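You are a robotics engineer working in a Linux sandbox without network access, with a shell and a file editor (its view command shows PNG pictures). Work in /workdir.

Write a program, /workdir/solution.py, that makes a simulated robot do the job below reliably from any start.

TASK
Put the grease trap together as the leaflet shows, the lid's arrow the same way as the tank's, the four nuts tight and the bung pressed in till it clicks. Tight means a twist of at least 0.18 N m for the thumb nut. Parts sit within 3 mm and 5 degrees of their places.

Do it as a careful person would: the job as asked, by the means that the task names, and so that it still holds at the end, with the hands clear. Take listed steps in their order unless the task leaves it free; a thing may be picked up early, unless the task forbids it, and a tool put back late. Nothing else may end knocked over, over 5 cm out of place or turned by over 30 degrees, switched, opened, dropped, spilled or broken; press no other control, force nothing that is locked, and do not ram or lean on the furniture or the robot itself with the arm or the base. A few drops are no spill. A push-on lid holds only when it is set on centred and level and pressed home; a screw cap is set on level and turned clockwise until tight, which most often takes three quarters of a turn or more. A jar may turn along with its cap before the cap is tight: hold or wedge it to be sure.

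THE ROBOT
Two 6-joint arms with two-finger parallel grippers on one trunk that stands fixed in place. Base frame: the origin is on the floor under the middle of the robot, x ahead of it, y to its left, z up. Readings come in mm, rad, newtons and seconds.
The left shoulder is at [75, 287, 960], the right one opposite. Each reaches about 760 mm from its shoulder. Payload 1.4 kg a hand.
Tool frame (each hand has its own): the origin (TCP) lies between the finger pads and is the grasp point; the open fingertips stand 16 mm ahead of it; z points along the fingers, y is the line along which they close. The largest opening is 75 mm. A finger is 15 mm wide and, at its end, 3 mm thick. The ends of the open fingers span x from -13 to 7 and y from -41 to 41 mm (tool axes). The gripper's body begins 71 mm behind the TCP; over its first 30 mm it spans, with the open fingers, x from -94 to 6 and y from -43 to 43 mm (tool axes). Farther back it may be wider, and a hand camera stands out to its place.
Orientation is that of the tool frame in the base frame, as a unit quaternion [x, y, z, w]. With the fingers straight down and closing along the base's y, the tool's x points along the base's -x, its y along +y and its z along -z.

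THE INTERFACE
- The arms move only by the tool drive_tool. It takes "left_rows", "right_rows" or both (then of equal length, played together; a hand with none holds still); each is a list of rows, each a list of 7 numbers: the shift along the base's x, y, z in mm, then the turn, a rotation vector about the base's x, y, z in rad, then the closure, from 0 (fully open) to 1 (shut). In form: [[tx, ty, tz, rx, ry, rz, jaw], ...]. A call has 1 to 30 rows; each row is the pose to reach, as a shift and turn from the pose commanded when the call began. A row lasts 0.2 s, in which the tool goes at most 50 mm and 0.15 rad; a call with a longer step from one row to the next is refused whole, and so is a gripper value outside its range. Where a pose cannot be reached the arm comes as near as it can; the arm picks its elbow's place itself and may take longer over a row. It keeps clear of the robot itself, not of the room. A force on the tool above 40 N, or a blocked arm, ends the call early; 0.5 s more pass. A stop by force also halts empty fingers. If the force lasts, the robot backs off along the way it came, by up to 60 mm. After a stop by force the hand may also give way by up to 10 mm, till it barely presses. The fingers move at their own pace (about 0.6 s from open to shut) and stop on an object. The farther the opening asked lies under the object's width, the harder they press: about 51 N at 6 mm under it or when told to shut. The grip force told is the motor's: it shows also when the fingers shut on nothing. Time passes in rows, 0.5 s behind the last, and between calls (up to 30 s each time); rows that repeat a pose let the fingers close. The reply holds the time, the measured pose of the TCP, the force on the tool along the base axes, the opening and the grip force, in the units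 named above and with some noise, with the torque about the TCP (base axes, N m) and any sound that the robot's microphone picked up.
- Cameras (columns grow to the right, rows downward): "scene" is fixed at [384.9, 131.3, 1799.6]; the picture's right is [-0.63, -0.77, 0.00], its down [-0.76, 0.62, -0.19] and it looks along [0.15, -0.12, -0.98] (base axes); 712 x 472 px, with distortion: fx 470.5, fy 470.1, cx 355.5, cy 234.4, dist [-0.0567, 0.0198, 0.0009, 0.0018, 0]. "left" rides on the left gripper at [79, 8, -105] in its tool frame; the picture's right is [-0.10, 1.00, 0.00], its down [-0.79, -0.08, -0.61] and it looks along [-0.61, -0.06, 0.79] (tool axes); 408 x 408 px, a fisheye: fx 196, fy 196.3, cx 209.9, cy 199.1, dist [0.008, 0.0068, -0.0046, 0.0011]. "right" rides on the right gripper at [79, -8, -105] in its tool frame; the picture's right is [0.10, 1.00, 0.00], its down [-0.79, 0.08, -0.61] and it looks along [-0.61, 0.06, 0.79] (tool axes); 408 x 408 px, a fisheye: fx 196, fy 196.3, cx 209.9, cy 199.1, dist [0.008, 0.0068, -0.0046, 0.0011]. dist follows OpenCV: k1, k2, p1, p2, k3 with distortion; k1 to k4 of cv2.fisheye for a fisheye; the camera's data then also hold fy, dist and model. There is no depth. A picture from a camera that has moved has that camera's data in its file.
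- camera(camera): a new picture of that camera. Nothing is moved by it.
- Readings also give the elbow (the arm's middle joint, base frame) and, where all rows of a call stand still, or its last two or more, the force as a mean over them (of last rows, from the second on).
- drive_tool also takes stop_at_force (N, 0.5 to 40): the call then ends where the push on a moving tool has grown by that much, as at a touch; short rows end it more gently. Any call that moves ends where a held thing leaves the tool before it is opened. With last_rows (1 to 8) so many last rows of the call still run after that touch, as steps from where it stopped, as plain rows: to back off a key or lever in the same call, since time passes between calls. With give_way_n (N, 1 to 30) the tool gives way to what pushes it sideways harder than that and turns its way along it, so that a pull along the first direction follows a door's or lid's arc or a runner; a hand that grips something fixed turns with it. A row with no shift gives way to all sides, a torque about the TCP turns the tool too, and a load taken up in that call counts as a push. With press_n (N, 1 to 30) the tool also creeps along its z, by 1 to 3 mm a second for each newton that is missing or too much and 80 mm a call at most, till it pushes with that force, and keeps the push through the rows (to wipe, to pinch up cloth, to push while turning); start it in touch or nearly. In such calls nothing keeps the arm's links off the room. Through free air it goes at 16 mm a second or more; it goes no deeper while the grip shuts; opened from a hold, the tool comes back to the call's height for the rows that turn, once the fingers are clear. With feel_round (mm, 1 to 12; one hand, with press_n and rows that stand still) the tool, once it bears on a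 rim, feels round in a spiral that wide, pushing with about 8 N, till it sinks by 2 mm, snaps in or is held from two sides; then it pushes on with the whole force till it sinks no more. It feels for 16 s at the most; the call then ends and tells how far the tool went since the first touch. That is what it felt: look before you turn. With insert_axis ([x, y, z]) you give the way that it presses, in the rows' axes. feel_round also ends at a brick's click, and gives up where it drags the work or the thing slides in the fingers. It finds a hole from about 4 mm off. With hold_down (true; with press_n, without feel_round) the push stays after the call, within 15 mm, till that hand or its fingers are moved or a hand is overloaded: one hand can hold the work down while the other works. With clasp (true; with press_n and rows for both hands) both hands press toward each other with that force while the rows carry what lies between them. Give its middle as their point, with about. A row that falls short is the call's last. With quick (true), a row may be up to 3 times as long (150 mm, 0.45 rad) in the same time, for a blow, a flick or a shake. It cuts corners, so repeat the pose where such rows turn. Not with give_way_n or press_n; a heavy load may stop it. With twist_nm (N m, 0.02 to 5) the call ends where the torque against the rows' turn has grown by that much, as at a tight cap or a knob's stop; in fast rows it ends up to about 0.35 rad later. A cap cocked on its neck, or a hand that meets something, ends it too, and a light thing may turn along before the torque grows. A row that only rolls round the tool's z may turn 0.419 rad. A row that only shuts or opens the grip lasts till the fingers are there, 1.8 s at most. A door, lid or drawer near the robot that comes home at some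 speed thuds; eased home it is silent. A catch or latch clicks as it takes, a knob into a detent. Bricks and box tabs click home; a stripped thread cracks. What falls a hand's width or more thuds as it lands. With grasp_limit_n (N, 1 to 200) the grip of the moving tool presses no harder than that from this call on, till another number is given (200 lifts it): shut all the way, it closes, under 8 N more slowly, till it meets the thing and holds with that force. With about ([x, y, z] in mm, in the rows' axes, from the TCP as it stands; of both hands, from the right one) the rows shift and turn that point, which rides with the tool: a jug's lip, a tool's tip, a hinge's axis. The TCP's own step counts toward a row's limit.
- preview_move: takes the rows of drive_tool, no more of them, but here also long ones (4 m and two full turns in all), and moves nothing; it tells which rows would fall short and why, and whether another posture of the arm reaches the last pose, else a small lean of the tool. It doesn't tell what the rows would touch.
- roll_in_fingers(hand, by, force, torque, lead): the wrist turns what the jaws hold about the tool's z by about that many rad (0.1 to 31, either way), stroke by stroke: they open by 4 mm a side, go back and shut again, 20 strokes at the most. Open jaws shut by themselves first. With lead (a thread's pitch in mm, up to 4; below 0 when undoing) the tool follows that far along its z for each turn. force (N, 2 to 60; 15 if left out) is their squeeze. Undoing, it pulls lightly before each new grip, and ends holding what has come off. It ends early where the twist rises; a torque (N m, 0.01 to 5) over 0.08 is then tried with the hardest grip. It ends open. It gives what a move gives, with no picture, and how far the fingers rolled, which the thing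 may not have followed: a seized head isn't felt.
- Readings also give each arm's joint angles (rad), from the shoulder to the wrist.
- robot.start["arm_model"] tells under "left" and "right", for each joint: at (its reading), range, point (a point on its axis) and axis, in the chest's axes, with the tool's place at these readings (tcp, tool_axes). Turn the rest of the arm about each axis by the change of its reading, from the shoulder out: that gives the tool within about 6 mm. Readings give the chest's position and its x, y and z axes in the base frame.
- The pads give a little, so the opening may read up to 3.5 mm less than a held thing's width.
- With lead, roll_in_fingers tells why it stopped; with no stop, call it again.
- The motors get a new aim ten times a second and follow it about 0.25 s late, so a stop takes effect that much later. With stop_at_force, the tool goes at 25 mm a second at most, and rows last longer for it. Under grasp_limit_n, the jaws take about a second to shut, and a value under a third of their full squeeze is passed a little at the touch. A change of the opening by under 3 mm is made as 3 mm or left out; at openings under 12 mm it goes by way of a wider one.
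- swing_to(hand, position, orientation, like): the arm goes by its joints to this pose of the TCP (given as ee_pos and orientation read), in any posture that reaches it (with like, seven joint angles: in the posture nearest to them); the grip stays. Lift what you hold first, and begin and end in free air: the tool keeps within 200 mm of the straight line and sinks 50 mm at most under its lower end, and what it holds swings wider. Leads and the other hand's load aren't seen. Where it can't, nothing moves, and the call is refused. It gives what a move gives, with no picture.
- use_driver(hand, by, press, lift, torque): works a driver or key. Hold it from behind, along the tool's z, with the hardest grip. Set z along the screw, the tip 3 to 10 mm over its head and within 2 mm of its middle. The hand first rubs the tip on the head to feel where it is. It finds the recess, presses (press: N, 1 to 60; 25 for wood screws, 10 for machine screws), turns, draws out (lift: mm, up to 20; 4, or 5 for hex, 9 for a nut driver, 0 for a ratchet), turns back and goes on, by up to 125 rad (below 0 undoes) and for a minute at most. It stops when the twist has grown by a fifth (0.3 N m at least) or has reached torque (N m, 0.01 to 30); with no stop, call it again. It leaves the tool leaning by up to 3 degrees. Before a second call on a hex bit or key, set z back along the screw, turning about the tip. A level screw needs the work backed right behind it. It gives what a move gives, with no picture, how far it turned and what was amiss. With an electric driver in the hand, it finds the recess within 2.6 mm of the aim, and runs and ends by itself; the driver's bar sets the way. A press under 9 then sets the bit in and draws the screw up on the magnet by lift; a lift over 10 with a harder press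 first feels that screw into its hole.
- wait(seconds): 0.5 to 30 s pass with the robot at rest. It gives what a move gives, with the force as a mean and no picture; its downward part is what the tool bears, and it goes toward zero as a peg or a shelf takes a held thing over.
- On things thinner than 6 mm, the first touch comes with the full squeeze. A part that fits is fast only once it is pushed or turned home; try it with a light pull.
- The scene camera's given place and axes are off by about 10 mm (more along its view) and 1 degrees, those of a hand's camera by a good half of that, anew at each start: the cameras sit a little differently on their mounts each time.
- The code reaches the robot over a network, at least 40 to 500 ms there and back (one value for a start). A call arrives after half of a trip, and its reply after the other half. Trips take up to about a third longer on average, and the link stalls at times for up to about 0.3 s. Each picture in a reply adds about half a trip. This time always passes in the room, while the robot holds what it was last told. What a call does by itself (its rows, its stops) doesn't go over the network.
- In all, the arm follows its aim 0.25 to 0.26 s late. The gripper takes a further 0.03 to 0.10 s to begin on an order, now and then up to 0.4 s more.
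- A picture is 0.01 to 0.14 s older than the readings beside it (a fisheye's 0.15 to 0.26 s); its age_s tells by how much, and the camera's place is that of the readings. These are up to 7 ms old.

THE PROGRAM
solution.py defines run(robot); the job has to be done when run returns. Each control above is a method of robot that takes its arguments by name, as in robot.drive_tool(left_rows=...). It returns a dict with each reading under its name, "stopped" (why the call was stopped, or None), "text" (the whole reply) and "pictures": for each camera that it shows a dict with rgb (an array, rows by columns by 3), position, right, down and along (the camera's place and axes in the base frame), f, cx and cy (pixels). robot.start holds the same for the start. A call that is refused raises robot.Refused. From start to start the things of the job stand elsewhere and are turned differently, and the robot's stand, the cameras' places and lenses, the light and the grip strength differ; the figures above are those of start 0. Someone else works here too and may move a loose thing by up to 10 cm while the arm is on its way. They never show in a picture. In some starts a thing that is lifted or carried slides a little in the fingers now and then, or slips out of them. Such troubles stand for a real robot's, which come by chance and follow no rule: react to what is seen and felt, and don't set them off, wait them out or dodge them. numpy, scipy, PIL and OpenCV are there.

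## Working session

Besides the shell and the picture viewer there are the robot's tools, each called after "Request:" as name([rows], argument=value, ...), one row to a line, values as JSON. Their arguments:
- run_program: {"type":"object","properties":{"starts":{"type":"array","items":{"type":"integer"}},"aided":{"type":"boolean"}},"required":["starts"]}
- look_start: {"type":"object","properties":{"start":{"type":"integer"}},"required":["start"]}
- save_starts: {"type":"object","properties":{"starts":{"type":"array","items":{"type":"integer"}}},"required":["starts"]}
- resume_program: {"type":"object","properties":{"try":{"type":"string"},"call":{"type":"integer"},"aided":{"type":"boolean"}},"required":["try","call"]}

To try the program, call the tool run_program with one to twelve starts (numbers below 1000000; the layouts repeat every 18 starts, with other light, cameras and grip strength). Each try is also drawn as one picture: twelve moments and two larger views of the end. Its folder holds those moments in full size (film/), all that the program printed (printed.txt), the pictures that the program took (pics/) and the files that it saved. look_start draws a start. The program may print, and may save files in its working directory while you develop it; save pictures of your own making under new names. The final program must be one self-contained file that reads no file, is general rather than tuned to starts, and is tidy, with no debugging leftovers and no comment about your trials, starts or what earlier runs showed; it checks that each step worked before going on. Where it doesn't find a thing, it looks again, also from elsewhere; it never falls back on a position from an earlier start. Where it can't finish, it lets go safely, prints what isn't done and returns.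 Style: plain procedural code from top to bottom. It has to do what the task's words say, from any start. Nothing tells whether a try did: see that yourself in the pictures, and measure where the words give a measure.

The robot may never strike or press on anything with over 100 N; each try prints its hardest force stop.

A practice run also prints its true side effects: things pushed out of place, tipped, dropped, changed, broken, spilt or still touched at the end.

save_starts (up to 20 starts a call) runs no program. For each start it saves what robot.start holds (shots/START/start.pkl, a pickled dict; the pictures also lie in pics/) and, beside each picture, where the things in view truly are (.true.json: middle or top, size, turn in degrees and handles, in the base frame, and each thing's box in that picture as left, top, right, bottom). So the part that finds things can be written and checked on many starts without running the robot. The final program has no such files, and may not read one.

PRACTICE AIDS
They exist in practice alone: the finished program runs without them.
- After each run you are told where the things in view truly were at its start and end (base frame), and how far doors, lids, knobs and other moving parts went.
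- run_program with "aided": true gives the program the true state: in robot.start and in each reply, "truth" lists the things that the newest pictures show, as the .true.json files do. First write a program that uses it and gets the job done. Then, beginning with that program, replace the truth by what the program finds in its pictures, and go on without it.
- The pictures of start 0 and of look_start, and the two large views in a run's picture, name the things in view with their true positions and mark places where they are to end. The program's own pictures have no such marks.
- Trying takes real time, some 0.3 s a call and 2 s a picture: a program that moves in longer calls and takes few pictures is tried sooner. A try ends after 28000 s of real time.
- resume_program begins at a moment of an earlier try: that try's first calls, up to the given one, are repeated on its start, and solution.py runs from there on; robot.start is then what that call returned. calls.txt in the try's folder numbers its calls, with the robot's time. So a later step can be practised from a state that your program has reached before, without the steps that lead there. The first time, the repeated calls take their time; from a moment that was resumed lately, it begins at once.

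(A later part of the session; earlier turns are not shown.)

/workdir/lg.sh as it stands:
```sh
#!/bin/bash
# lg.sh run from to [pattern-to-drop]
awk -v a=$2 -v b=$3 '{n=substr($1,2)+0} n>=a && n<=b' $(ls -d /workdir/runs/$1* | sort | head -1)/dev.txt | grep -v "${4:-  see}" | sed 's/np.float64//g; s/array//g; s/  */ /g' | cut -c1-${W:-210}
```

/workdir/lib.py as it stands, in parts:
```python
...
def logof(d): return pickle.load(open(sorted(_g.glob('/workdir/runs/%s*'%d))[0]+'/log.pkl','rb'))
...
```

```bash
cd /workdir && cat src/d_things.py | sed -n 1,125p
```

```text
# ---------------------------------------------------------------- the things of the job
# Each frame has its origin in the middle of the thing's underside; the arrows of tank and lid are +x.

FLANGE_TOP, STUD_TOP, RIB_TOP, TANK_FLOOR, SPIGOT_TOP, LID_THICKNESS = 114, 132, 106, 18, 38, 6
WALL = np.array([109, 64])
STUDS = [(-108, 74), (108, 74), (108, -74), (-108, -74)]
SLOT_X = {"screen": -35, "baffle": 10, "weir": 55}
PLATE_HEIGHT = {"screen": 90, "baffle": 92, "weir": 72}
RACK_X = {"screen": 290, "baffle": 190, "weir": 240}
STRAINER_X, SPIGOT_X, BUNG_HOLE_X, BUNG_PLUG, THREAD_PITCH = -73, 84, 80, 6.2, 1
NUTS = ["nut 1", "nut 2", "nut 3", "nut 4"]
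FACING_FRONT = rot_x(90 * DEG)
LID_LABEL = mark(rectangle(-60.2, 60.2, -60.2, -29.9), LID_THICKNESS, YELLOW)

SHAPES = {
    "trunk": prism(rectangle(-110, 185, -455, 455), 815, 880),  # the plate under the arms, well grown
    "board": joined(mark(rectangle(-359.5, 359.5, -139.3, 139.3, 8), 0),
                    shape(solids=[block(rectangle(-360, 360, -140, 140), -12, 0), block(circle(13, 115, -105, 12), 0, 4)]),
                    shape(solids=[block(rectangle(x - 8, x + 8, 4, 128), 0, 17) for x in RACK_X.values()])),
    "tank": joined(
        mark(rectangle(-122, 122, -86, 86, 8), FLANGE_TOP),
        rim(rectangle(-107, 107, -62, 62), TANK_FLOOR, FLANGE_TOP, 15),
        walls(107, 62, 122, 86, FLANGE_TOP - 3, FLANGE_TOP),
        walls(107, 62, 109.5, 64.5, 14, FLANGE_TOP - 2),
        shape([outline_edges(rectangle(-109.2, 109.2, -64, 64), 13, FLANGE_TOP - 3, top=False)],
              [block(rectangle(-108, 108, -63, 63), 14, TANK_FLOOR)]),
        placed(pose((0, -65.2, 0), FACING_FRONT), mark(rectangle(-60, 60, 58.9, 88.6), 0, YELLOW)),
        placed(pose((0, 0, 84), rot_y(-90 * DEG)), prism(circle(19.8), 109.5, 132)),
        placed(pose((0, 0, 40), rot_y(90 * DEG)), prism(circle(19.3), 109.5, 132.3, DARK)),
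        shape(solids=[block(rectangle(x - 5, x + 5, y - 5, y + 5), TANK_FLOOR, RIB_TOP)
                      for x in SLOT_X.values() for y in (-57, 57)]),
        prism(circle(10.3, SPIGOT_X), TANK_FLOOR, SPIGOT_TOP, bottom=False),
        *[prism(circle(2.8, x, y, 16), FLANGE_TOP, STUD_TOP) for x, y in STUDS]),
    "screen": joined(plate(PLATE_HEIGHT["screen"]),
                     *[placed(pose(R=rot_z(turn) @ rot_y(-90 * DEG)), mark(rectangle(11, 81, -51, 51), 1.5))
                       for turn in (0, np.pi)]),
    "baffle": plate(PLATE_HEIGHT["baffle"], BLUE),
    "weir": plate(PLATE_HEIGHT["weir"], YELLOW),
    "strainer": joined(shape([outline_edges(rectangle(-57.6, 57.6, -28.6, 28.6), 0, 78, rim=2.5)]),
                       rim(rectangle(-55.2, 55.2, -26, 26), 0, 78, 2.5),
                       shape(solids=[block(rectangle(-57.6, 57.6, -28.6, 28.6), 0, 78)]),
                       prism(rectangle(-5.8, 5.8, -25.5, 25.5), 78, 91.5, bottom=False)),
    "pipe": joined(prism(circle(13.9), 0, 80), rim(circle(10.9), 0, 80, 3)),
    "lid": joined(prism(rectangle(-121.8, 121.8, -85.8, 85.8, 8), 0, LID_THICKNESS),
                  prism(rectangle(-38.5, 38.5, -7.3, 7.3), LID_THICKNESS, 31.6),
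                  LID_LABEL,
                  rim(circle(11.3, BUNG_HOLE_X), 0, LID_THICKNESS),
                  *[rim(circle(3.5, x, y, 12), 0, LID_THICKNESS) for x, y in STUDS]),
    "bung": joined(prism(circle(9.1), .5, BUNG_PLUG, ORANGE, top=False, upright=False),
                   prism(circle(14.4), BUNG_PLUG, 10.5, ORANGE), prism(circle(8.5), 10.5, 24, bottom=False)),
    **{nut: joined(prism(circle(13.25), 5.5, 18, RED), prism(circle(7.8), 0, 5.5, RED, top=False),
                   mark(circle(3, sides=12), 18, DARK)) for nut in NUTS},
}

# Where the parts board keeps each part.  This only tells where to look first.
BOARD_PLACE = {"tank": pose((0, 42, 0)), "strainer": pose((215, -75, 0)), "pipe": pose((325, -75, 0)),
               "lid": pose((-262, 0, 0), rot_z(90 * DEG)), "bung": pose((115, -105, 1)),
               **{name: pose((x, 66, 0)) for name, x in RACK_X.items()},
               **{nut: pose((-125 + 60 * k, -105, 0)) for k, nut in enumerate(NUTS)}}
# Free places on the board, to set a part down for a new grip.
SPARE_PLACE = {**BOARD_PLACE, "pipe": pose((275, -75, 0)), "bung": pose((65, -100, 0))}
# The places in the tank's frame, as the leaflet shows them.
GOAL = {"strainer": pose((STRAINER_X, 0, TANK_FLOOR), rot_z(90 * DEG)), "pipe": pose((SPIGOT_X, 0, TANK_FLOOR)),
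        "lid": pose((0, 0, FLANGE_TOP)), **{name: pose((x, 0, TANK_FLOOR)) for name, x in SLOT_X.items()}}
WEIGHT = {"screen": 1.1, "baffle": .8, "weir": .8, "strainer": 1., "pipe": .3, "lid": 3., "bung": .1,
          **{nut: .1 for nut in NUTS}}  # newtons


def kit_shape(places):
    return joined(SHAPES["board"], *[placed(M, SHAPES[name]) for name, M in places.items()])


# ---------------------------------------------------------------- the arms

HANDS = ("left", "right")
SIDE = {"left": 1, "right": -1}
JOINT_LOW = np.array([-2.583, -1.535, .035, -1.535, .035, -2.059])
JOINT_HIGH = np.array([3.019, 2.059, 3.054, 1.535, 3.106, 2.059])
STIFFNESS = np.array([80, 80, 80, 10, 10, 10.])  # N m per rad
FRICTION = np.array([5, 15, 14, 9, 8, 8.]) / 1000  # how far a joint trails its command
JERK = np.array([1.2, 2.5, 3.5, 4, 2.5, 2]) / 1000  # by how much a joint misses a small step
JOINT_SETS = np.array(list(np.ndindex(*[2] * 6)))[1:]
UPPER_ARM, FOREARM, ELBOW_KINK = 264, np.hypot(245, 60), np.arctan2(60, 245)
FLIP = np.diag([-1., 1, -1])
FULL_OPENING = 75
# A finger, from tip to root: z, outer face, and z, x, y of its slanted far edge; y counts from the pad.
FINGER = np.array([(14.8, 3., 14.8, -2.3, -.4), (6.8, 4.2, 6.8, -11.7, -.1), (-1.2, 5.5, -1.2, -19.7, .3),
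                   (-13.2, 7.8, -11.2, -27.8, .7), (-25.2, 12.7, -21.2, -35.9, 1.1),
                   (-37.2, 17.5, -31.2, -44.2, 1.5), (-49.2, 22.2, -41.2, -52.9, 2.)])
FINGER_FRONT = 7.4


def shoulder(hand):
    return np.array([60, 300 * SIDE[hand], 960.])


def arm_chain(hand, q):
    """The tool's pose, and a point on and the direction of each joint's axis."""
    s = SIDE[hand]
    R0 = rot_z(-s * q[0])
    R1 = R0 @ rot_y(q[1])
    R2 = R1 @ rot_y(q[2] - np.pi / 2)
    R3 = R2 @ rot_y(q[3] - np.pi / 2)
    R4 = R3 @ rot_x(s * (q[4] - np.pi / 2))
    R5 = R4 @ rot_z(s * q[5])
    points = np.cumsum([shoulder(hand), R0 @ (20, 0, 0), R1 @ (0, 0, UPPER_ARM), R2 @ (245, 0, 60),
                        R3 @ (0, 0, -74), np.zeros(3)], axis=0)
    axes = np.array([-s * UP, R0[:, 1], R0[:, 1], R0[:, 1], s * R3[:, 0], s * R4[:, 2]])
    return pose(points[5] + R5 @ (-44, 0, -166.3), R5 @ FLIP), points, axes


def arm_jacobian(hand, q, point=None):
    """Shift of a point (the TCP if none) and turn of the tool for each joint's turn, in base axes."""
    tool, points, axes = arm_chain(hand, q)
    return np.hstack([np.cross(axes, (tool[:3, 3] if point is None else point) - points), axes]).T


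def arm_joints(hand, tool, least_bend=0.):
    """The joint angles for a tool pose, and how far the arm must stretch (516 at the most)."""
    s = SIDE[hand]
    wrist = apply(tool, (-44, 0, -166.3)) - shoulder(hand)
    bearing = heading(wrist)
    M = rot_z(-bearing) @ tool[:3, :3] @ FLIP
    pitch = np.arctan2(M[0, 2], M[2, 2])
```

```bash
cd /workdir && ./lg.sh 049_start137 224 244 | grep -v "depths" | cut -c1-160; cat show.py; python3 show.py 049_start137 226 227 230 236 240 244
```

```text
[224] load lid (313 0.88 73.8 [-0. -0.1 0. 0. 0. 0. ]) (312 0.88 74.0 [-0. -0.1 0. 0. -0. 0. ])
[224] load lid (313 0.88 73.8 [-0. -0.1 0. 0. 0. 0. ]) (314 0.88 74.1 [-0. -0.1 0. 0. -0. 0. ])
[224] truth lid [-258.7 -45.5 39. ] yaw 90.00 tilt 0 | belief [-260.6 -45.8 38.9] yaw 89.9 tilt 0.7
[224] == took lid t=387 real=453
[227] load lid (311 0.83 61.6 [ 0.1 -0.1 0. 0.1 0.1 0. ]) (315 0.83 61.5 [ 0.1 -0.1 0. 0.1 0.1 0. ])
[227] load lid (311 0.83 61.6 [ 0.1 -0.1 0. 0.1 0.1 0. ]) (310 0.83 61.8 [ 0.3 -0.1 -0. 0.1 0.1 0. ])
[227] truth lid [ 2.5 -66.2 148. ] yaw 0.00 tilt 0 | belief [ 2.4 -67.4 148.4] yaw -0.2 tilt 0.2
[230] load lid (312 0.87 71.1 [-0.2 -0.1 0.1 0.1 0.1 0. ]) (312 0.87 71.4 [-0.2 -0.1 0.1 0.1 0.1 0. ])
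[230] load lid (312 0.87 71.1 [-0.2 -0.1 0.1 0.1 0.1 0. ]) (312 0.87 71.4 [-0.3 -0.1 0.1 0.1 0.1 0. ])
[230] truth lid [ 2.1 1.9 145. ] yaw 0.00 tilt 3 | belief [ -3.1 1.5 144.5] yaw -0.1 tilt 3.0
[236] load lid (313 0.86 69.7 [-0.3 0. 0.1 0.1 0.2 -0. ]) (309 0.86 69.8 [-0.3 0. 0.1 0.1 0.2 -0. ])
[236] load lid (313 0.86 69.7 [-0.3 0. 0.1 0.1 0.2 -0. ]) (311 0.87 70.5 [-0.3 -0. 0.1 0.1 0.2 -0. ])
[236] truth lid [ 6.1 2.7 141. ] yaw 0.00 tilt 4 | belief [ -2.6 4.1 138.1] yaw -0.1 tilt 3.2
[238] load lid (312 0.86 69.1 [-0.3 0. 0.1 0.1 0.2 -0.1]) (314 0.86 68.8 [-0.3 0. 0.1 0.1 0.2 -0.1])
[238] load lid (312 0.86 69.1 [-0.3 0. 0.1 0.1 0.2 -0.1]) (314 0.86 70.3 [-0.3 0. 0.1 0.2 0.3 -0.1])
[238] truth lid [ 8.9 -1.5 141. ] yaw 0.00 tilt 4 | belief [ -1.9 0.4 138.4] yaw -0.2 tilt 3.2
[240] load lid (314 0.86 68.5 [-0.2 0. 0.1 0.2 0.3 -0.1]) (311 0.86 68.7 [-0.2 0. 0.1 0.2 0.3 -0.1])
[240] load lid (314 0.86 68.5 [-0.2 0. 0.1 0.2 0.3 -0.1]) (314 0.86 69.8 [-0.3 0. 0. 0.2 0.3 -0.1])
[240] truth lid [ 11. 0.4 142. ] yaw 0.00 tilt 4 | belief [ 1.3 3.4 140.5] yaw 0.0 tilt 3.3
[242] load lid (312 0.86 67.3 [-0.3 0. 0.1 0.2 0.3 -0.1]) (312 0.86 67.3 [-0.3 0. 0.1 0.2 0.3 -0.1])
[242] load lid (312 0.86 67.3 [-0.3 0. 0.1 0.2 0.3 -0.1]) (311 0.86 69.4 [-0.3 -0. 0. 0.2 0.4 -0.1])
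[242] truth lid [ 12. -0.6 141. ] yaw 0.00 tilt 4 | belief [ 1.9 2.2 139. ] yaw -0.1 tilt 3.1
[244] load lid (312 0.86 67.4 [-0.4 0. 0.1 0.1 0.3 -0.1]) (313 0.86 67.6 [-0.4 0. 0.1 0.1 0.3 -0.1])
[244] load lid (312 0.86 67.4 [-0.4 0. 0.1 0.1 0.3 -0.1]) (310 0.86 70.1 [-0.4 0. 0. 0.2 0.4 -0.1])
[244] truth lid [ 10. -0.5 142. ] yaw 0.00 tilt 4 | belief [ -2.4 1.7 139.5] yaw -0.1 tilt 3.7
[244] TROUBLE lid the lid does not go over the studs
[244] == trouble lid t=441 real=511
"""show.py run n1 n2 ... [crop=x,y,w,h] [s=2] [raw=1]"""
from lib import *
import sys
L=logof(sys.argv[1]);ns=[int(a) for a in sys.argv[2:] if '=' not in a];o=dict(a.split('=') for a in sys.argv[2:] if '=' in a)
crop=eval(o['crop']) if 'crop' in o else None;s=int(o.get('s',1 if crop is None else 3));ims=[];lab=[]
for p in L['pics']:
    if p['n'] in ns or not ns:
        pic=restore(p);ims.append(draw(pic,[] if 'raw' in o else [(f['uv'],f['matches']) for f in p['fits'] if 'uv' in f],s,crop=crop));lab.append(p['n'])
sheet(ims,int(o.get('cols',min(len(ims),max(1,1700//ims[0].shape[1])))),labels=lab)
```

View /workdir/v/a.png

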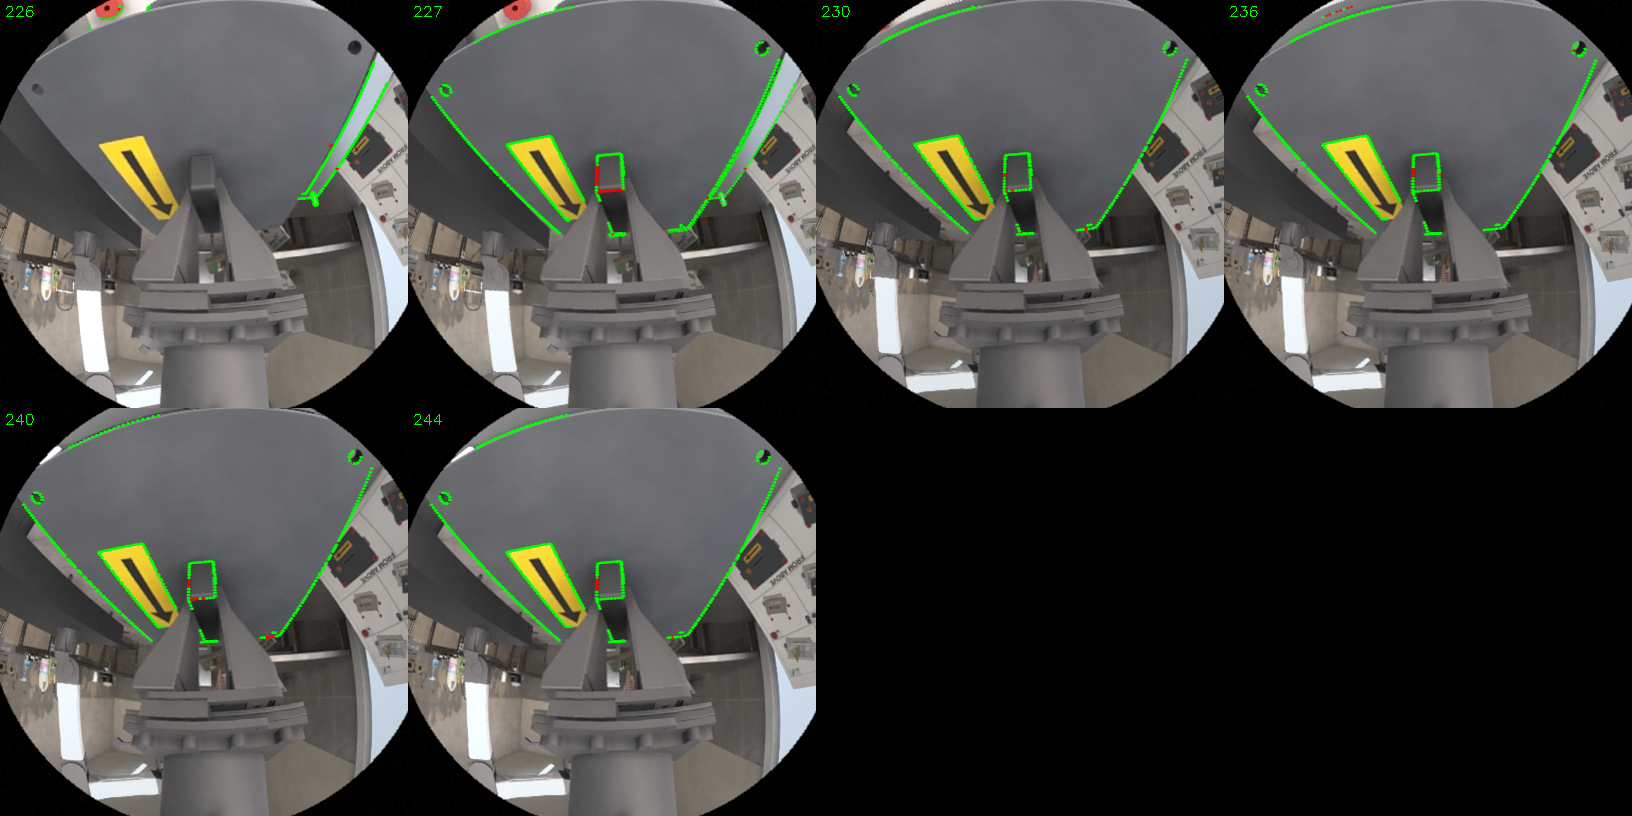

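```bash
cd /workdir && cat src/c_vision.py src/e_filter.py
```

```text
# ---------------------------------------------------------------- edges in pictures

def camera_pose(picture):
    u, _, v = np.linalg.svd(np.column_stack([picture["right"], picture["down"], picture["along"]]))
    return pose(picture["position"], u @ v)


def project(picture, X):
    """Pixels of points given in the camera's frame."""
    k = picture["dist"]
    if picture.get("model") == "fisheye":
        r = np.hypot(X[..., 0], X[..., 1]) + 1e-9
        t = np.arctan2(r, X[..., 2])
        s = t * np.polyval([k[3], k[2], k[1], k[0], 1], t * t) / r
        x, y = X[..., 0] * s, X[..., 1] * s
    else:
        a, b = X[..., 0] / X[..., 2], X[..., 1] / X[..., 2]
        r2 = a * a + b * b
        s = np.polyval([k[4], k[1], k[0], 1], r2)
        x = a * s + 2 * k[2] * a * b + k[3] * (r2 + 2 * a * a)
        y = b * s + k[2] * (r2 + 2 * b * b) + 2 * k[3] * a * b
    return np.stack([picture["cx"] + picture["f"] * x, picture["cy"] + picture["fy"] * y], -1)


def hidden(points, solids, margin):
    """Which points (camera frame) lie behind one of the solids, grown by the margin."""
    if not solids or not len(points):
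        return np.zeros(len(points), bool)
    planes = np.vstack(solids)
    first = np.cumsum([0] + [len(s) for s in solids[:-1]])
    slope = points @ planes[:, :3].T + 1e-9
    t = (margin - planes[:, 3]) / slope
    enter = np.maximum.reduceat(np.where(slope < 0, t, 0), first, axis=1)
    leave = np.minimum.reduceat(np.where(slope > 0, t, 1), first, axis=1)
    return (enter < leave).any(1)


def in_picture(picture, X, uv, border=6):
    height, width = picture["rgb"].shape[:2]
    inside = (uv > border).all(-1) & (uv < (width - border, height - border)).all(-1)
    if picture.get("model") == "fisheye":
        return inside & (np.hypot(uv[..., 0] - picture["cx"], uv[..., 1] - picture["cy"]) < 1.09 * picture["f"])
    return inside & (X[..., 2] > 0)


def visible_samples(picture, part, M, blockers, spacing=3.):
    """The samples of a shape at pose M (camera frame) that should show, about `spacing` pixels apart."""
    seen = placed(M, part)
    e = seen["edges"]
    X, kind = e[:, :3], e[:, 15]
    sight, scale = -unit(X), picture["f"] / np.linalg.norm(X, axis=1)
    face1, face2 = (sight * e[:, 6:9]).sum(1), (sight * e[:, 9:12]).sum(1)
    contour = np.where(kind == PRINTED, face1 > .08, face1 * face2 < 0)
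    crease = (kind == SHARP) & (np.minimum(face1 * e[:, 12], face2 * e[:, 13]) * scale > 2.5)
    uv = project(picture, X)
    step = (project(picture, X + .1 * e[:, 3:6]) - uv) * 10
    pixels = np.linalg.norm(step, axis=1) * e[:, 14]
    ids = np.flatnonzero((contour | crease) & in_picture(picture, X, uv))
    ids = ids[np.diff(np.floor(np.cumsum(pixels[ids]) / spacing), prepend=0) > 0]
    ids = ids[~hidden(X[ids], seen["solids"], -.25)]
    ids = ids[~hidden(X[ids], blockers, 0)]
    normal = unit(step[ids]) @ [[0, 1], [-1, 0]]
    outward = np.where(kind[ids, None] == PRINTED, 0, e[ids, 6:9]) + e[ids, 9:12]
    normal *= np.sign(((project(picture, X[ids] + .1 * outward) - uv[ids]) * normal).sum(1) + 1e-12)[:, None]
    jacobian = np.stack([((project(picture, apply(M @ nudge(d), part["edges"][ids, :3])) - uv[ids]) * normal).sum(1)
                         for d in np.eye(6) * 1e-4], 1) * 1e4
    return {"ids": ids, "uv": uv[ids], "normal": normal, "jacobian": jacobian,
            "colour": e[ids, 16:19] * contour[ids, None], "weight": np.where(contour[ids], 1, .6)}


def edge_peaks(picture, samples, reach):
    """Offsets (pixels) and strengths of the edges that cross each sample's normal."""
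    if "float" not in picture:
        picture["float"] = picture["rgb"].astype(np.float32)
    r = np.arange(-reach - 3, reach + 3.01, .5)
    normal = samples["normal"][:, None]
    line = samples["uv"][:, None] + r[:, None] * normal
    profile = 0
    for k in (-1.6, -.55, .55, 1.6):
        at = (line + k * normal @ [[0, 1], [-1, 0]]).astype(np.float32)
        profile = profile + cv2.remap(picture["float"], at, None, cv2.INTER_LINEAR, borderMode=cv2.BORDER_REPLICATE) / 4
    slope = gaussian_filter1d(profile, 1.3, axis=1, order=1) * 2
    signed = np.maximum(-(slope * samples["colour"][:, None]).sum(2), 0)
    e = np.where(samples["colour"].any(1)[:, None], signed, np.linalg.norm(slope, axis=2))
    before, here, after = e[:, 5:-7], e[:, 6:-6], e[:, 7:-5]
    peak = (here > before) & (here >= after)
    offset = r[6:-6] + np.where(peak, .25 * (after - before) / (2 * here - before - after + 1e-6), 0)
    strongest = cv2.dilate(e, np.ones((1, 17), np.uint8))[:, 6:-6]
    strength = peak * here ** 2 / (here ** 2 + 5. ** 2) * np.sqrt(here / (strongest + 1e-6))
    order = np.argsort(-strength, axis=1)[:, :3 + reach // 2]
    return np.take_along_axis(offset, order, 1), np.take_along_axis(strength, order, 1)


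def edge_odds(offset, strength, shift, blur, reach):
    """How much likelier than clutter each peak is for a sample that lies `shift` along its normal."""
    clutter = (strength.sum(-1, keepdims=True) + 1) / (2 * reach + 6)
    return strength * np.exp(-.5 * ((offset - shift) / blur) ** 2) / (2.5 * blur * clutter)


def search_edges(picture, samples, mean, cov):
    """Tries many nudges around the expected one and gives the best few that differ."""
    J = samples["jacobian"]
    spread = np.sqrt(np.quantile(((J @ cov) * J).sum(1), .97))
    reach = int(np.clip(3.5 * spread + 3, 5, 60))
    offset, strength = edge_peaks(picture, samples, reach)
    grid = np.arange(-reach, reach + .01, .5)
    prior, metric, worth = np.linalg.inv(cov), J.T @ J / len(J), min(.3, 60 / len(J))
    tries = mean + np.vstack([np.zeros(6), RANDOM.multivariate_normal(np.zeros(6), 1.5 * cov, 3000)])
    blur = max(spread / 4, 1.2)
    for level in range(12):
        odds = edge_odds(offset[:, None], strength[:, None], grid[None, :, None], blur, reach).sum(2)
        table = np.pad(np.log(.4 + odds) * samples["weight"][:, None], ((0, 0), (1, 1)), constant_values=-.5)
        cells = np.clip(np.rint(2 * (tries @ J.T + reach)).astype(int) + 1, 0, len(grid) + 1)
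        score = worth * table[np.arange(len(J)), cells].sum(1) - .5 * (((tries - mean) @ prior) * (tries - mean)).sum(1)
        order, best = np.argsort(-score)[:600], []
        while len(order) and len(best) < 12:
            best.append(tries[order[0]])
            apart = tries[order] - best[-1]
            order = order[((apart @ metric) * apart).sum(1) > (1.2 * blur) ** 2]
        if blur <= 1.2 and level >= 2:
            break
        local = np.linalg.inv(prior + metric / (.6 * blur) ** 2)
        steps = RANDOM.multivariate_normal(np.zeros(6), local, 120) * np.linspace(0, 1.3, 120)[:, None]
        tries = (np.array(best)[:, None] + steps).reshape(-1, 6)
        blur = max(blur * .75, 1.2)
    return best[:4]


def refine_edges(picture, part, expected, M, prior, blockers):
    """Settles the pose M on the nearest edges; None if too little of the shape shows."""
    for blurs in ((1.6, 1.3, 1.1, 1.), (.9, .8, .7, .7, .7)):
        samples = visible_samples(picture, part, M, blockers)
        J, step = samples["jacobian"], np.zeros(6)
        if len(J) < 8:
            return None
        offset, strength = edge_peaks(picture, samples, 5)
        worth, away = min(.3, 60 / len(J)), between(expected, M)
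        for blur in blurs:
            odds = edge_odds(offset, strength, (J @ step)[:, None], blur, 5)
            match = odds.sum(1) / (.4 + odds.sum(1))
            target = (odds * offset).sum(1) / (odds.sum(1) + 1e-9)
            weight = match * samples["weight"] * worth / .5 ** 2
            information = (J.T * weight) @ J
            pull = (J.T * weight) @ target
            step = np.linalg.solve(information + prior, pull - prior @ away)
        M = M @ nudge(step)
    away = between(expected, M)
    return {"pose": M, "information": information, "pull": pull - information @ step, "count": len(J),
            "match": np.average(match, weights=samples["weight"]), "samples": samples,
            "residual": target - J @ step, "matches": match,
            "score": worth * np.log(.4 + odds.sum(1)) @ samples["weight"] - .5 * away @ prior @ away}


def fit_shape(picture, part, expected, cov, blockers):
    """Finds a shape near its expected pose (camera frame); cov is that of a nudge in its own axes."""
    samples = visible_samples(picture, part, expected, blockers, 4.)
    if len(samples["ids"]) < 8:
        return None
    prior = np.linalg.inv(cov)
    fits = [refine_edges(picture, part, expected, expected @ nudge(v), prior, blockers)
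            for v in search_edges(picture, samples, np.zeros(6), cov)]
    return max(filter(None, fits), key=lambda fit: fit["score"], default=None)


# ---------------------------------------------------------------- what is known, and how well

class S:
    """The state of the run."""


ARM_SIGMA = {"base": np.array([13, 13, 10, .015, .015, .015]), "offset": np.full(6, .05), "gain": np.full(6, .008),
             "sag": np.array([.01, 3, 4, 8, 8, .01]) / 1000, "backlash": np.full(6, .001), "give": np.full(6, .03),
             "play": np.array([1.3, 1.2, 1.3, 2, 2.5, 2.5]) / 1000, "tool": np.array([1, 1, 2, .008, .008, .001]),
             "mount": np.array([4, 4, 6.5, .008, .008, .008])}
MIDDLE_JOINTS = np.array([0, .6, 1.3, .7, 1.57, 0])
SLOTS = {key: slice(6 * k, 6 * k + 6) for k, key in enumerate(
    [(hand, what) for hand in HANDS for what in ARM_SIGMA] + ["scene", *SHAPES])}
GOOD_MATCH = .7
ON_SUPPORT = (2, 2, .3, .2 * DEG, .2 * DEG, 1 * DEG)


class Trouble(Exception):
    """A step did not work; the text says what went wrong."""


def reset_slot(key, sigma):
    k = SLOTS[key]
    S.x[k], S.cov[k, :], S.cov[:, k] = 0, 0, 0
    S.cov[k, k] = np.diag(np.square(sigma))


def take_reply(reply):
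    """Notes the readings; the play of a joint that has moved is less well known."""
    S.reply = reply
    for hand in HANDS:
        read = pose(reply[hand + "_ee_pos"], Rotation.from_quat(reply[hand + "_orientation"]).as_matrix())
        q = np.array(reply[hand + "_joint angles"])[[0, 1, 3, 4, 5, 6]]
        tool = arm_chain(hand, q)[0]
        trust = np.array([8, 8, 8, 1200, 1200, 1200.])
        gap = np.r_[read[:3, 3] - tool[:3, 3], turn_vector(read[:3, :3] @ tool[:3, :3].T)] * trust
        J = arm_jacobian(hand, q) * trust[:, None]
        q = q + np.linalg.solve(J.T @ J + 1000. ** 2 * np.eye(6), J.T @ gap)
        k, keep = SLOTS[hand, "play"], np.exp(-np.maximum(abs(q - S.q.get(hand, q)) - .001, 0) / .1)
        S.x[k] *= keep
        S.cov[k, :] *= keep[:, None]
        S.cov[:, k] *= keep
        S.cov[k, k] += np.diag((1 - keep ** 2) * ARM_SIGMA["play"] ** 2)
        S.q[hand], S.opening[hand] = q, reply[hand + "_opening"]
        S.read[hand] = read
        S.aim.setdefault(hand, read)
        S.lag[hand] = trailing(hand)


def held_by(hand):
    return next((name for name, parent in S.parent.items() if parent == hand), None)


def load_torque(hand, q):
    """Joint torques (N m) from the weight of what the hand carries."""
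    name = held_by(hand)
    if name is None:
        return np.zeros(6)
    middle = apply(arm_chain(hand, q)[0], local_pose(name)[:3, 3])
    return -WEIGHT[name] / 1000 * arm_jacobian(hand, q, middle)[2]


def trailing(hand):
    """How far each joint trails its command, beyond what the load explains."""
    return arm_joints(hand, S.aim[hand])[0] - S.q[hand] + load_torque(hand, S.q[hand]) / STIFFNESS


def joint_error(hand, q, x, lag):
    """How far the true joint angles lie from the readings q, while the joints trail their commands by the lag."""
    offset, gain, sag, backlash, give, play = (x[SLOTS[hand, k]] for k in list(ARM_SIGMA)[1:7])
    torque = own_weight_torque(hand, q) + load_torque(hand, q)
    return offset + gain * (q - MIDDLE_JOINTS) + sag * torque + backlash * np.tanh(lag / .003) + give * lag + play


def base_error(hand, x):
    return pose(shoulder(hand)) @ nudge(x[SLOTS[hand, "base"]]) @ pose(-shoulder(hand))


def true_joints(hand, tool):
    """The true joint angles and the arm's stretch for a true pose of the tool."""
    tool = inverse(base_error(hand, S.x)) @ tool @ inverse(nudge(S.x[SLOTS[hand, "tool"]]))
    return arm_joints(hand, tool, .26)


def local_pose(name, x=None):
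    return S.base[name] @ nudge((S.x if x is None else x)[SLOTS[name]])


def where(name, x=None):
    """The true pose, in the base frame, of a thing or of a hand's tool."""
    x = S.x if x is None else x
    if name in HANDS:
        q = S.q[name] + joint_error(name, S.q[name], x, S.lag[name])
        return base_error(name, x) @ arm_chain(name, q)[0] @ nudge(x[SLOTS[name, "tool"]])
    parent = S.parent[name]
    return local_pose(name, x) if parent is None else where(parent, x) @ local_pose(name, x)


def camera_at(camera, x=None):
    x = S.x if x is None else x
    if camera == "scene":
        return S.base["scene"] @ nudge(x[SLOTS["scene"]])
    return where(camera, x) @ S.base[camera] @ nudge(x[SLOTS[camera, "mount"]])


def put(name, parent, world_pose, sigma=ON_SUPPORT):
    """Notes that a thing now stands on, or is held by, the parent."""
    base = world_pose if parent is None else inverse(where(parent)) @ world_pose
    S.parent[name], S.base[name] = parent, base
    reset_slot(name, sigma)


def loosen(name, sigma, frame=np.eye(4)):
    """Allows that a thing has shifted since it was last seen; sigma is meant in the given frame of the thing."""
    R = frame[:3, :3]
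    A = np.block([[R, np.cross(frame[:3, 3], R.T).T], [np.zeros((3, 3)), R]]) * sigma
    S.cov[SLOTS[name], SLOTS[name]] += A @ A.T


def linearise(camera, name, x):
    """The pose of a thing in a camera's frame, and how it changes with the state."""
    keys, link = ["scene"] if camera == "scene" else [(camera, what) for what in ARM_SIGMA], name
    while link is not None:
        keys += [(link, what) for what in ARM_SIGMA] if link in HANDS else [link]
        link = S.parent.get(link)
    seen = inverse(camera_at(camera, x)) @ where(name, x)
    H = np.zeros((6, len(x)))
    for i in {i for key in keys for i in range(SLOTS[key].start, SLOTS[key].stop)}:
        shifted = x.copy()
        shifted[i] += 1e-5
        H[:, i] = between(seen, inverse(camera_at(camera, shifted)) @ where(name, shifted)) / 1e-5
    return seen, H


def absorb(camera, name, fit, seen, H, doubt=1):
    """Kalman update by one fit, which is never trusted beyond a small floor."""
    floor = np.diag(np.square([.25, .25, .25, .002, .002, .002])) * doubt ** 2
    soften = np.linalg.inv(np.eye(6) + fit["information"] @ floor)
    information, pull = soften @ fit["information"], soften @ fit["pull"]
    x = S.x
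    for again in (True, False):
        gain = S.cov @ H.T @ np.linalg.inv(np.eye(6) + information @ H @ S.cov @ H.T)
        away = between(seen, fit["pose"])
        x = S.x + gain @ (information @ (away + H @ (x - S.x)) + pull)
        if not again or np.linalg.norm(away[3:]) < .02:
            break
        seen, H = linearise(camera, name, x)
    S.x, S.cov = x, S.cov - gain @ information @ H @ S.cov
    S.cov = (S.cov + S.cov.T) / 2


# ---------------------------------------------------------------- looking

def snapshot(camera):
    """A picture; if a hand's camera has crept on since the last readings, another one after a pause."""
    for _ in range(3):
        picture = {**S.robot.camera(camera=camera)["pictures"][camera], "camera": camera}
        if camera == "scene":
            break
        mount = inverse(S.read[camera]) @ camera_pose(picture)
        crept = np.linalg.norm(between(S.mount[camera], mount) * (1, 1, 1, 200, 200, 200))
        S.mount[camera] = S.mount[camera] @ nudge(between(S.mount[camera], mount) * (.3 if crept < 2.5 else .05))
        if crept < 1.6:
            break
        log("crept", float(crept))  #dev
        take_reply(S.robot.wait(seconds=.5))
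    return picture


def blockers(camera, skip):
    """The solids, in the camera's frame, of the hand and of all things but the skipped ones."""
    eye = camera_at(camera)
    solids = [planes @ inverse(where(name)) @ eye for name in S.parent if name not in (*skip, "trunk")
              for planes in SHAPES[name]["solids"]]
    if camera == "scene":
        solids += [planes @ eye for hand in HANDS for planes in arm_solids(hand, S.q[hand])]
    elif camera not in skip:
        solids += [planes @ inverse(where(camera)) @ eye for planes in gripper_solids(S.opening[camera])]
    return solids


def try_fit(picture, name, part=None, skip=()):
    """Fits a thing where it is expected, without yet believing the result."""
    camera = picture["camera"]
    seen, H = linearise(camera, name, S.x)
    cov = H @ S.cov @ H.T + np.diag(np.square([.3, .3, .3, .002, .002, .002]))
    fit = fit_shape(picture, part or SHAPES[name], seen, cov, blockers(camera, (name, *skip)))
    return fit, seen, H


def see(picture, name, part=None, skip=(), least=.55, doubt=1):
    """Updates the state from a thing in a picture.  True if it is there, None if it could not show."""
    fit, seen, H = try_fit(picture, name, part, skip)
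    if fit is None:
        return None
    if fit["match"] < least:
        return False
    absorb(picture["camera"], name, fit, seen, H, doubt)
    return True


def see_again(picture, name, **how):
    """Like see, but if a thing fits poorly, allows for more play in the arm and tries again."""
    found = see(picture, name, least=GOOD_MATCH, **how)
    if found is False:
        if picture["camera"] in HANDS:
            k = SLOTS[picture["camera"], "play"]
            S.cov[k, k] += np.diag(np.square(3 * ARM_SIGMA["play"]))
        found = see(picture, name, least=.6, **how)
    return found


def see_kit(picture):
    """Gets a camera's bearings, roughly from the board and all on it as one shape, then from the board's edges."""
    to_board = inverse(where("board"))
    places = {name: to_board @ where(name) for name in BOARD_PLACE if S.parent[name] not in HANDS}
    see_again(picture, "board", part=kit_shape(places), skip=["board", *places], doubt=3)
    see(picture, "board", least=GOOD_MATCH)


def see_fingers(picture):
    hand = picture["camera"]
    return see(picture, hand, finger_outline(S.opening[hand]), skip=SHAPES)


def look(hand, *names):
    """Takes a picture with a hand's camera and fits the named things; tells which were found."""
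    picture = snapshot(hand)
    found = {name: see_kit(picture) if name == "board" else see_again(picture, name) if name == "tank"
             else see(picture, name) for name in names}
    if held_by(hand) is None and S.opening[hand] > 35 and S.finger_looks[hand] < 6:
        S.finger_looks[hand] += bool(see_fingers(picture))
    S.picture = picture
    return found
```

```bash
cd /workdir && cat lg.sh; awk -F'[][]' '$2>=224 && $2<=256' runs/049_start137/dev.txt | grep -v "  load" | sed 's/  */ /g' | cut -c1-170; python3 - <<'EOF'
from lib import *
L=logof('049_start137')
for p in L['pics']:
    if p['n'] in (224,226,227,230,236,238,240,244,248,251):
        t={x['name']:(x['centre'],x['yaw'],x['tilt']) for x in p['truth'] if 'lid' in x['name'] or 'tank' in x['name']}
        print(p['n'],t)
EOF
```

```text
#!/bin/bash
# lg.sh run from to [pattern-to-drop]
awk -v a=$2 -v b=$3 '{n=substr($1,2)+0} n>=a && n<=b' $(ls -d /workdir/runs/$1* | sort | head -1)/dev.txt | grep -v "${4:-  see}" | sed 's/np.float64//g; s/array//g; s/  */ /g' | cut -c1-${W:-210}
[224] see left board True 203 0.84 [ 0.3 -0.2 -0.1 0. -0. -0.1]
[224] see left board None [0. 0. 0. 0. 0. 0.]
[224] see left lid True 314 0.88 [-0.1 -0.1 0.1 0.2 -0.1 -0. ]
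[224] truth lid [-258.7 -45.5 39. ] yaw 90.00 tilt 0 | belief [-260.6 -45.8 38.9] yaw 89.9 tilt 0.7
[224] == took lid t=387 real=453
[226] see left board True 132 0.84 [ 1.1 -0.8 -0.1 -0.1 -0.1 -0. ]
[226] see left board None [0. 0. 0. 0. 0. 0.]
[226] see left tank True 114 0.88 [-0.2 -0.6 0.1 -0. -0. 0. ]
[227] see left tank True 113 0.88 [-0.1 -0.1 0.1 0. -0. 0. ]
[227] truth lid [ 2.5 -66.2 148. ] yaw 0.00 tilt 0 | belief [ 2.4 -67.4 148.4] yaw -0.2 tilt 0.2
[230] see left tank True 29 0.87 [ 4.5 -0.5 1.3 0. -0.3 0. ]
[230] truth lid [ 2.1 1.9 145. ] yaw 0.00 tilt 3 | belief [ -3.1 1.5 144.5] yaw -0.1 tilt 3.0
[234] depths [ -3.5 -8.4 -16. -11.1] [ 1. -1.6 141.8] tilt [-1.3 3. ]
[236] see left tank False 9 0.41 [0. 0. 0. 0. 0. 0.]
[236] see left tank True 31 0.86 [ 5.7 -2.3 1.8 -0.2 -0.6 -0. ]
[236] truth lid [ 6.1 2.7 141. ] yaw 0.00 tilt 4 | belief [ -2.6 4.1 138.1] yaw -0.1 tilt 3.2
[236] depths [ 0.2 -5.2 -12.5 -7.1] [ -2.2 3.3 138.1] tilt [-1.4 2.8]
[238] see left tank True 29 0.87 [ 2.4 -0.5 0.4 -0.1 -0.2 -0. ]
[238] truth lid [ 8.9 -1.5 141. ] yaw 0.00 tilt 4 | belief [ -1.9 0.4 138.4] yaw -0.2 tilt 3.2
[238] depths [ -0.3 -5.2 -12.6 -7.7] [ -1.6 -0.4 138.5] tilt [-1.3 2.9]
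[240] see left tank None [0. 0. 0. 0. 0. 0.]
[240] truth lid [ 11. 0.4 142. ] yaw 0.00 tilt 4 | belief [ 1.3 3.4 140.5] yaw 0.0 tilt 3.3
[240] depths [ -1.1 -9.8 -15.9 -7.2] [ 1.9 2.7 140.5] tilt [-2.3 2.4]
[242] see left tank None [0. 0. 0. 0. 0. 0.]
[242] truth lid [ 12. -0.6 141. ] yaw 0.00 tilt 4 | belief [ 1.9 2.2 139. ] yaw -0.1 tilt 3.1
[242] depths [ -0.6 -6.8 -13.5 -7.3] [ 2.3 1.5 139. ] tilt [-1.6 2.6]
[244] see left tank True 27 0.87 [3.2 0.5 0.5 0.1 0. 0. ]
[244] truth lid [ 10. -0.5 142. ] yaw 0.00 tilt 4 | belief [ -2.4 1.7 139.5] yaw -0.1 tilt 3.7
[244] TROUBLE lid the lid does not go over the studs
[244] == trouble lid t=441 real=511
[245] far 0 500.83
[245] holds 1.18 8.48 8.40
[247] see left board True 130 0.78 [-1.4 2.1 -0.3 0.3 0.2 0.1]
[247] see left board None [0. 0. 0. 0. 0. 0.]
[247] see left tank True 108 0.88 [-2.2 1.4 -0.6 -0. 0.2 0.3]
[248] see left tank True 109 0.87 [-0.5 0.1 -0. -0. 0. 0. ]
[248] truth lid [ 12.4 -69.7 149. ] yaw 0.00 tilt 1 | belief [ 7.2 -71.7 151. ] yaw -0.9 tilt 1.4
[251] see left tank True 31 0.85 [ 3.4 -0.5 0.7 0. -0.2 -0.1]
[251] truth lid [ 6.1 2.7 146. ] yaw 0.00 tilt 3 | belief [ -3.2 1.6 145.7] yaw -0.3 tilt 3.1
[255] depths [ -3.7 -9.8 -17.4 -11.4] [ 0.4 -2. 142.6] tilt [-1.6 3. ]
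224 {'grease trap tank': ([445.0, -15.0, 818.0], -87.0, 0), 'trap lid': ([386.0, 241.0, 807.0], 3.0, 0)}
226 {'grease trap tank': ([445.0, -15.0, 818.0], -87.0, 0), 'trap lid': ([379.0, -21.0, 916.0], -87.0, 0)}
227 {'grease trap tank': ([445.0, -15.0, 818.0], -87.0, 0), 'trap lid': ([379.0, -21.0, 916.0], -87.0, 0)}
230 {'grease trap tank': ([445.0, -15.0, 818.0], -87.0, 0), 'trap lid': ([447.0, -17.0, 913.0], -87.0, 3)}
236 {'grease trap tank': ([445.0, -15.0, 818.0], -87.0, 0), 'trap lid': ([448.0, -21.0, 909.0], -87.0, 4)}
238 {'grease trap tank': ([445.0, -15.0, 818.0], -87.0, 0), 'trap lid': ([444.0, -24.0, 909.0], -87.0, 4)}
240 {'grease trap tank': ([445.0, -15.0, 818.0], -87.0, 0), 'trap lid': ([446.0, -26.0, 910.0], -87.0, 4)}
244 {'grease trap tank': ([445.0, -15.0, 818.0], -87.0, 0), 'trap lid': ([445.0, -25.0, 910.0], -87.0, 4)}
248 {'grease trap tank': ([445.0, -15.0, 818.0], -87.0, 0), 'trap lid': ([376.0, -31.0, 917.0], -87.0, 1)}
251 {'grease trap tank': ([445.0, -15.0, 818.0], -87.0, 0), 'trap lid': ([448.0, -21.0, 914.0], -87.0, 3)}
```

```bash
cd /workdir && cat lib.py; grep -c "depths" runs/04[29]*/dev.txt; for d in runs/04[29]*; do echo $d $(grep -B1 -m1 "depths" $d/dev.txt | grep -o "truth lid.*" | head -1) $(grep "truth lid" $d/dev.txt | awk '{print}' | sed -n '4p' | sed 's/  */ /g' | cut -c1-110); done
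```

```text
import glob as _g, sys as _s
for _f in sorted(_g.glob('/workdir/src/[a-y]_*.py')): exec(compile(open(_f).read(),_f,'exec'))
from tl import load,sheet,rundir
def draw(pic,items,s=2,gamma=.75,crop=None):
    im=cv2.resize((255*(pic['rgb']/255.)**gamma).astype(np.uint8),None,fx=s,fy=s,interpolation=cv2.INTER_CUBIC)
    for uv,col in items:
        for i,p in enumerate(uv):
            c=col if isinstance(col,tuple) else ((0,255,0) if col[i]>.5 else (255,0,0))
            cv2.circle(im,tuple(int(v*16) for v in (p+.5)*s-.5),10 if s<4 else 16,c,-1,cv2.LINE_AA,4)
    if crop: im=im[crop[1]*s:(crop[1]+crop[3])*s,crop[0]*s:(crop[0]+crop[2])*s]
    return im
def truth_pose(l,name,k=0,z=752.):
    t=[t for t in l['truth'] if name in t['name']][k]
    return pose(t['centre'][:2]+[z],rot_z(t['yaw']*DEG))
def adj(M):
    R,p=M[:3,:3],M[:3,3];A=np.zeros((6,6));A[:3,:3]=A[3:,3:]=R;A[:3,3:]=np.cross(p,R.T).T;return A
def ortho(pic,M,o,ex,ey,w,h,s):
    a,b=np.meshgrid(np.arange(0,w,1/s),np.arange(0,h,1/s))
    P=np.array(o)+a[...,None]*np.array(ex)+b[...,None]*np.array(ey)
    uv=project(pic,apply(M,P)).astype(np.float32)
    return cv2.remap(pic['rgb'],uv[...,0],uv[...,1],cv2.INTER_CUBIC)
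import pickle
from tl import plot
def logof(d): return pickle.load(open(sorted(_g.glob('/workdir/runs/%s*'%d))[0]+'/log.pkl','rb'))
def restore(p):
    for k,v in pickle.loads(pickle.dumps(p['state'])).items(): setattr(S,k,v)
    pic=dict(p['pic']);pic['rgb']=cv2.imdecode(p['png'],1);pic['camera']=p['cam'];return pic
class _Fake:
    def __init__(s,n): s.start=pickle.load(open('/workdir/shots/%d/start.pkl'%n,'rb'))
LAY=pickle.load(open('/workdir/lay.pkl','rb'))
def ideal(n):
    global see_fingers
    f=see_fingers;see_fingers=lambda p:None
    begin(_Fake(n));see_fingers=f
    put('board',None,LAY[n]@inverse(BOARD_PLACE['tank']))
    for name,place in BOARD_PLACE.items(): put(name,'board',where('board')@place)
    S.table=740
def log(*a): print(*[('%.2f'%x) if isinstance(x,float) else x for x in a])
def tell(*a): pass
def wrap(a): return (a + np.pi) % (2 * np.pi) - np.pi
runs/042_start108/dev.txt:3
runs/042_start109/dev.txt:4
runs/042_start110/dev.txt:5
runs/042_start111/dev.txt:4
runs/042_start114/dev.txt:3
runs/042_start117/dev.txt:4
runs/049_start130/dev.txt:4
runs/049_start131/dev.txt:3
runs/049_start133/dev.txt:4
runs/049_start134/dev.txt:4
runs/049_start136/dev.txt:4
runs/049_start137/dev.txt:29
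runs/049_start138/dev.txt:3
runs/049_start139/dev.txt:4
runs/049_start140/dev.txt:4
runs/049_start141/dev.txt:4
runs/049_start142/dev.txt:3
runs/049_start143/dev.txt:4
runs/042_start108 truth lid [ 1.8 2.6 146. ] yaw 0.00 tilt 3 | belief [ 1.5 1.4 147.3] yaw -0.1 tilt 3.1 [345] truth lid [ 1.8 2.6 146. ] yaw 0.00 tilt 3 | belief [ 1.5 1.4 147.3] yaw -0.1 tilt 3.1
runs/042_start109 truth lid [ -0.7 2.1 143. ] yaw 0.00 tilt 3 | belief [ -0.2 1.1 144. ] yaw 0.0 tilt 3.1 [253] truth lid [ -0.7 2.1 143. ] yaw 0.00 tilt 3 | belief [ -0.2 1.1 144. ] yaw 0.0 tilt 3.1
runs/042_start110 truth lid [ -0.6 2.2 145. ] yaw -1.00 tilt 3 | belief [ -1.3 1.3 145.5] yaw -0.0 tilt 3.2 [209] truth lid [ -0.6 2.2 145. ] yaw -1.00 tilt 3 | belief [ -1.3 1.3 145.5] yaw -0.0 tilt 3.2
runs/042_start111 truth lid [ -1.6 1.3 144. ] yaw 0.00 tilt 3 | belief [ -0.2 0.4 145.1] yaw -0.2 tilt 3.2 [245] truth lid [ -1.6 1.3 144. ] yaw 0.00 tilt 3 | belief [ -0.2 0.4 145.1] yaw -0.2 tilt 3.2
runs/042_start114 truth lid [ 3.5 2.4 150. ] yaw 0.00 tilt 3 | belief [ 3.2 1.7 150.9] yaw -0.1 tilt 3.1 [233] truth lid [ 3.5 2.4 150. ] yaw 0.00 tilt 3 | belief [ 3.2 1.7 150.9] yaw -0.1 tilt 3.1
runs/042_start117 truth lid [ 3. 4.5 152. ] yaw 0.00 tilt 3 | belief [ 3.8 3.8 153.3] yaw 0.1 tilt 2.9 [289] truth lid [ 3. 4.5 152. ] yaw 0.00 tilt 3 | belief [ 3.8 3.8 153.3] yaw 0.1 tilt 2.9
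runs/049_start130 truth lid [ 1.3 4.3 145. ] yaw 0.00 tilt 3 | belief [ 0.4 2.5 146.1] yaw 0.1 tilt 3.1 [239] truth lid [ 1.3 4.3 145. ] yaw 0.00 tilt 3 | belief [ 0.4 2.5 146.1] yaw 0.1 tilt 3.1
runs/049_start131 truth lid [ 1.3 5.8 149. ] yaw 1.00 tilt 3 | belief [ 1.5 4.2 150.9] yaw 0.3 tilt 3.0 [279] truth lid [ 1.3 5.8 149. ] yaw 1.00 tilt 3 | belief [ 1.5 4.2 150.9] yaw 0.3 tilt 3.0
runs/049_start133 truth lid [ 0.8 3.5 143. ] yaw 0.00 tilt 3 | belief [ -0. 2. 144.2] yaw 0.3 tilt 3.4 [236] truth lid [ 0.8 3.5 143. ] yaw 0.00 tilt 3 | belief [ -0. 2. 144.2] yaw 0.3 tilt 3.4
runs/049_start134 truth lid [ -0. 0. 144.] yaw 0.00 tilt 4 | belief [ -1. -0.2 145.1] yaw -0.1 tilt 3.4 [239] truth lid [ -0. 0. 144.] yaw 0.00 tilt 4 | belief [ -1. -0.2 145.1] yaw -0.1 tilt 3.4
runs/049_start136 truth lid [ 0.9 2.1 143. ] yaw 0.00 tilt 3 | belief [ -0.2 1.4 145.7] yaw 0.2 tilt 3.0 [223] truth lid [ 0.9 2.1 143. ] yaw 0.00 tilt 3 | belief [ -0.2 1.4 145.7] yaw 0.2 tilt 3.0
runs/049_start137 truth lid [ 2.1 1.9 145. ] yaw 0.00 tilt 3 | belief [ -3.1 1.5 144.5] yaw -0.1 tilt 3.0 [230] truth lid [ 2.1 1.9 145. ] yaw 0.00 tilt 3 | belief [ -3.1 1.5 144.5] yaw -0.1 tilt 3.0
runs/049_start138 truth lid [ 1.2 2.9 144. ] yaw 0.00 tilt 3 | belief [ 0.8 2.6 146.1] yaw -0.2 tilt 2.9 [252] truth lid [ 1.2 2.9 144. ] yaw 0.00 tilt 3 | belief [ 0.8 2.6 146.1] yaw -0.2 tilt 2.9
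runs/049_start139 truth lid [ 2.2 2. 143. ] yaw 1.00 tilt 3 | belief [ 1.2 1.9 144. ] yaw 0.1 tilt 3.0 [243] truth lid [ 2.2 2. 143. ] yaw 1.00 tilt 3 | belief [ 1.2 1.9 144. ] yaw 0.1 tilt 3.0
runs/049_start140 truth lid [ 1.2 3.4 144. ] yaw 1.00 tilt 3 | belief [ 0.6 3.5 144. ] yaw 0.3 tilt 2.8 [298] truth lid [ 1.2 3.4 144. ] yaw 1.00 tilt 3 | belief [ 0.6 3.5 144. ] yaw 0.3 tilt 2.8
runs/049_start141 truth lid [ 1.4 2.9 144. ] yaw 0.00 tilt 3 | belief [ -1. 1.8 144.9] yaw 0.1 tilt 3.1 [249] truth lid [ 1.4 2.9 144. ] yaw 0.00 tilt 3 | belief [ -1. 1.8 144.9] yaw 0.1 tilt 3.1
runs/049_start142 truth lid [ -0.8 2.1 144. ] yaw 1.00 tilt 3 | belief [ -1.4 1.2 145.2] yaw 0.2 tilt 3.1 [239] truth lid [ -0.8 2.1 144. ] yaw 1.00 tilt 3 | belief [ -1.4 1.2 145.2] yaw 0.2 tilt 3.1
runs/049_start143 truth lid [ 1.5 1.3 145. ] yaw 0.00 tilt 3 | belief [ 0. 0.8 145.5] yaw 0.1 tilt 3.1 [263] truth lid [ 1.5 1.3 145. ] yaw 0.00 tilt 3 | belief [ 0. 0.8 145.5] yaw 0.1 tilt 3.1
```

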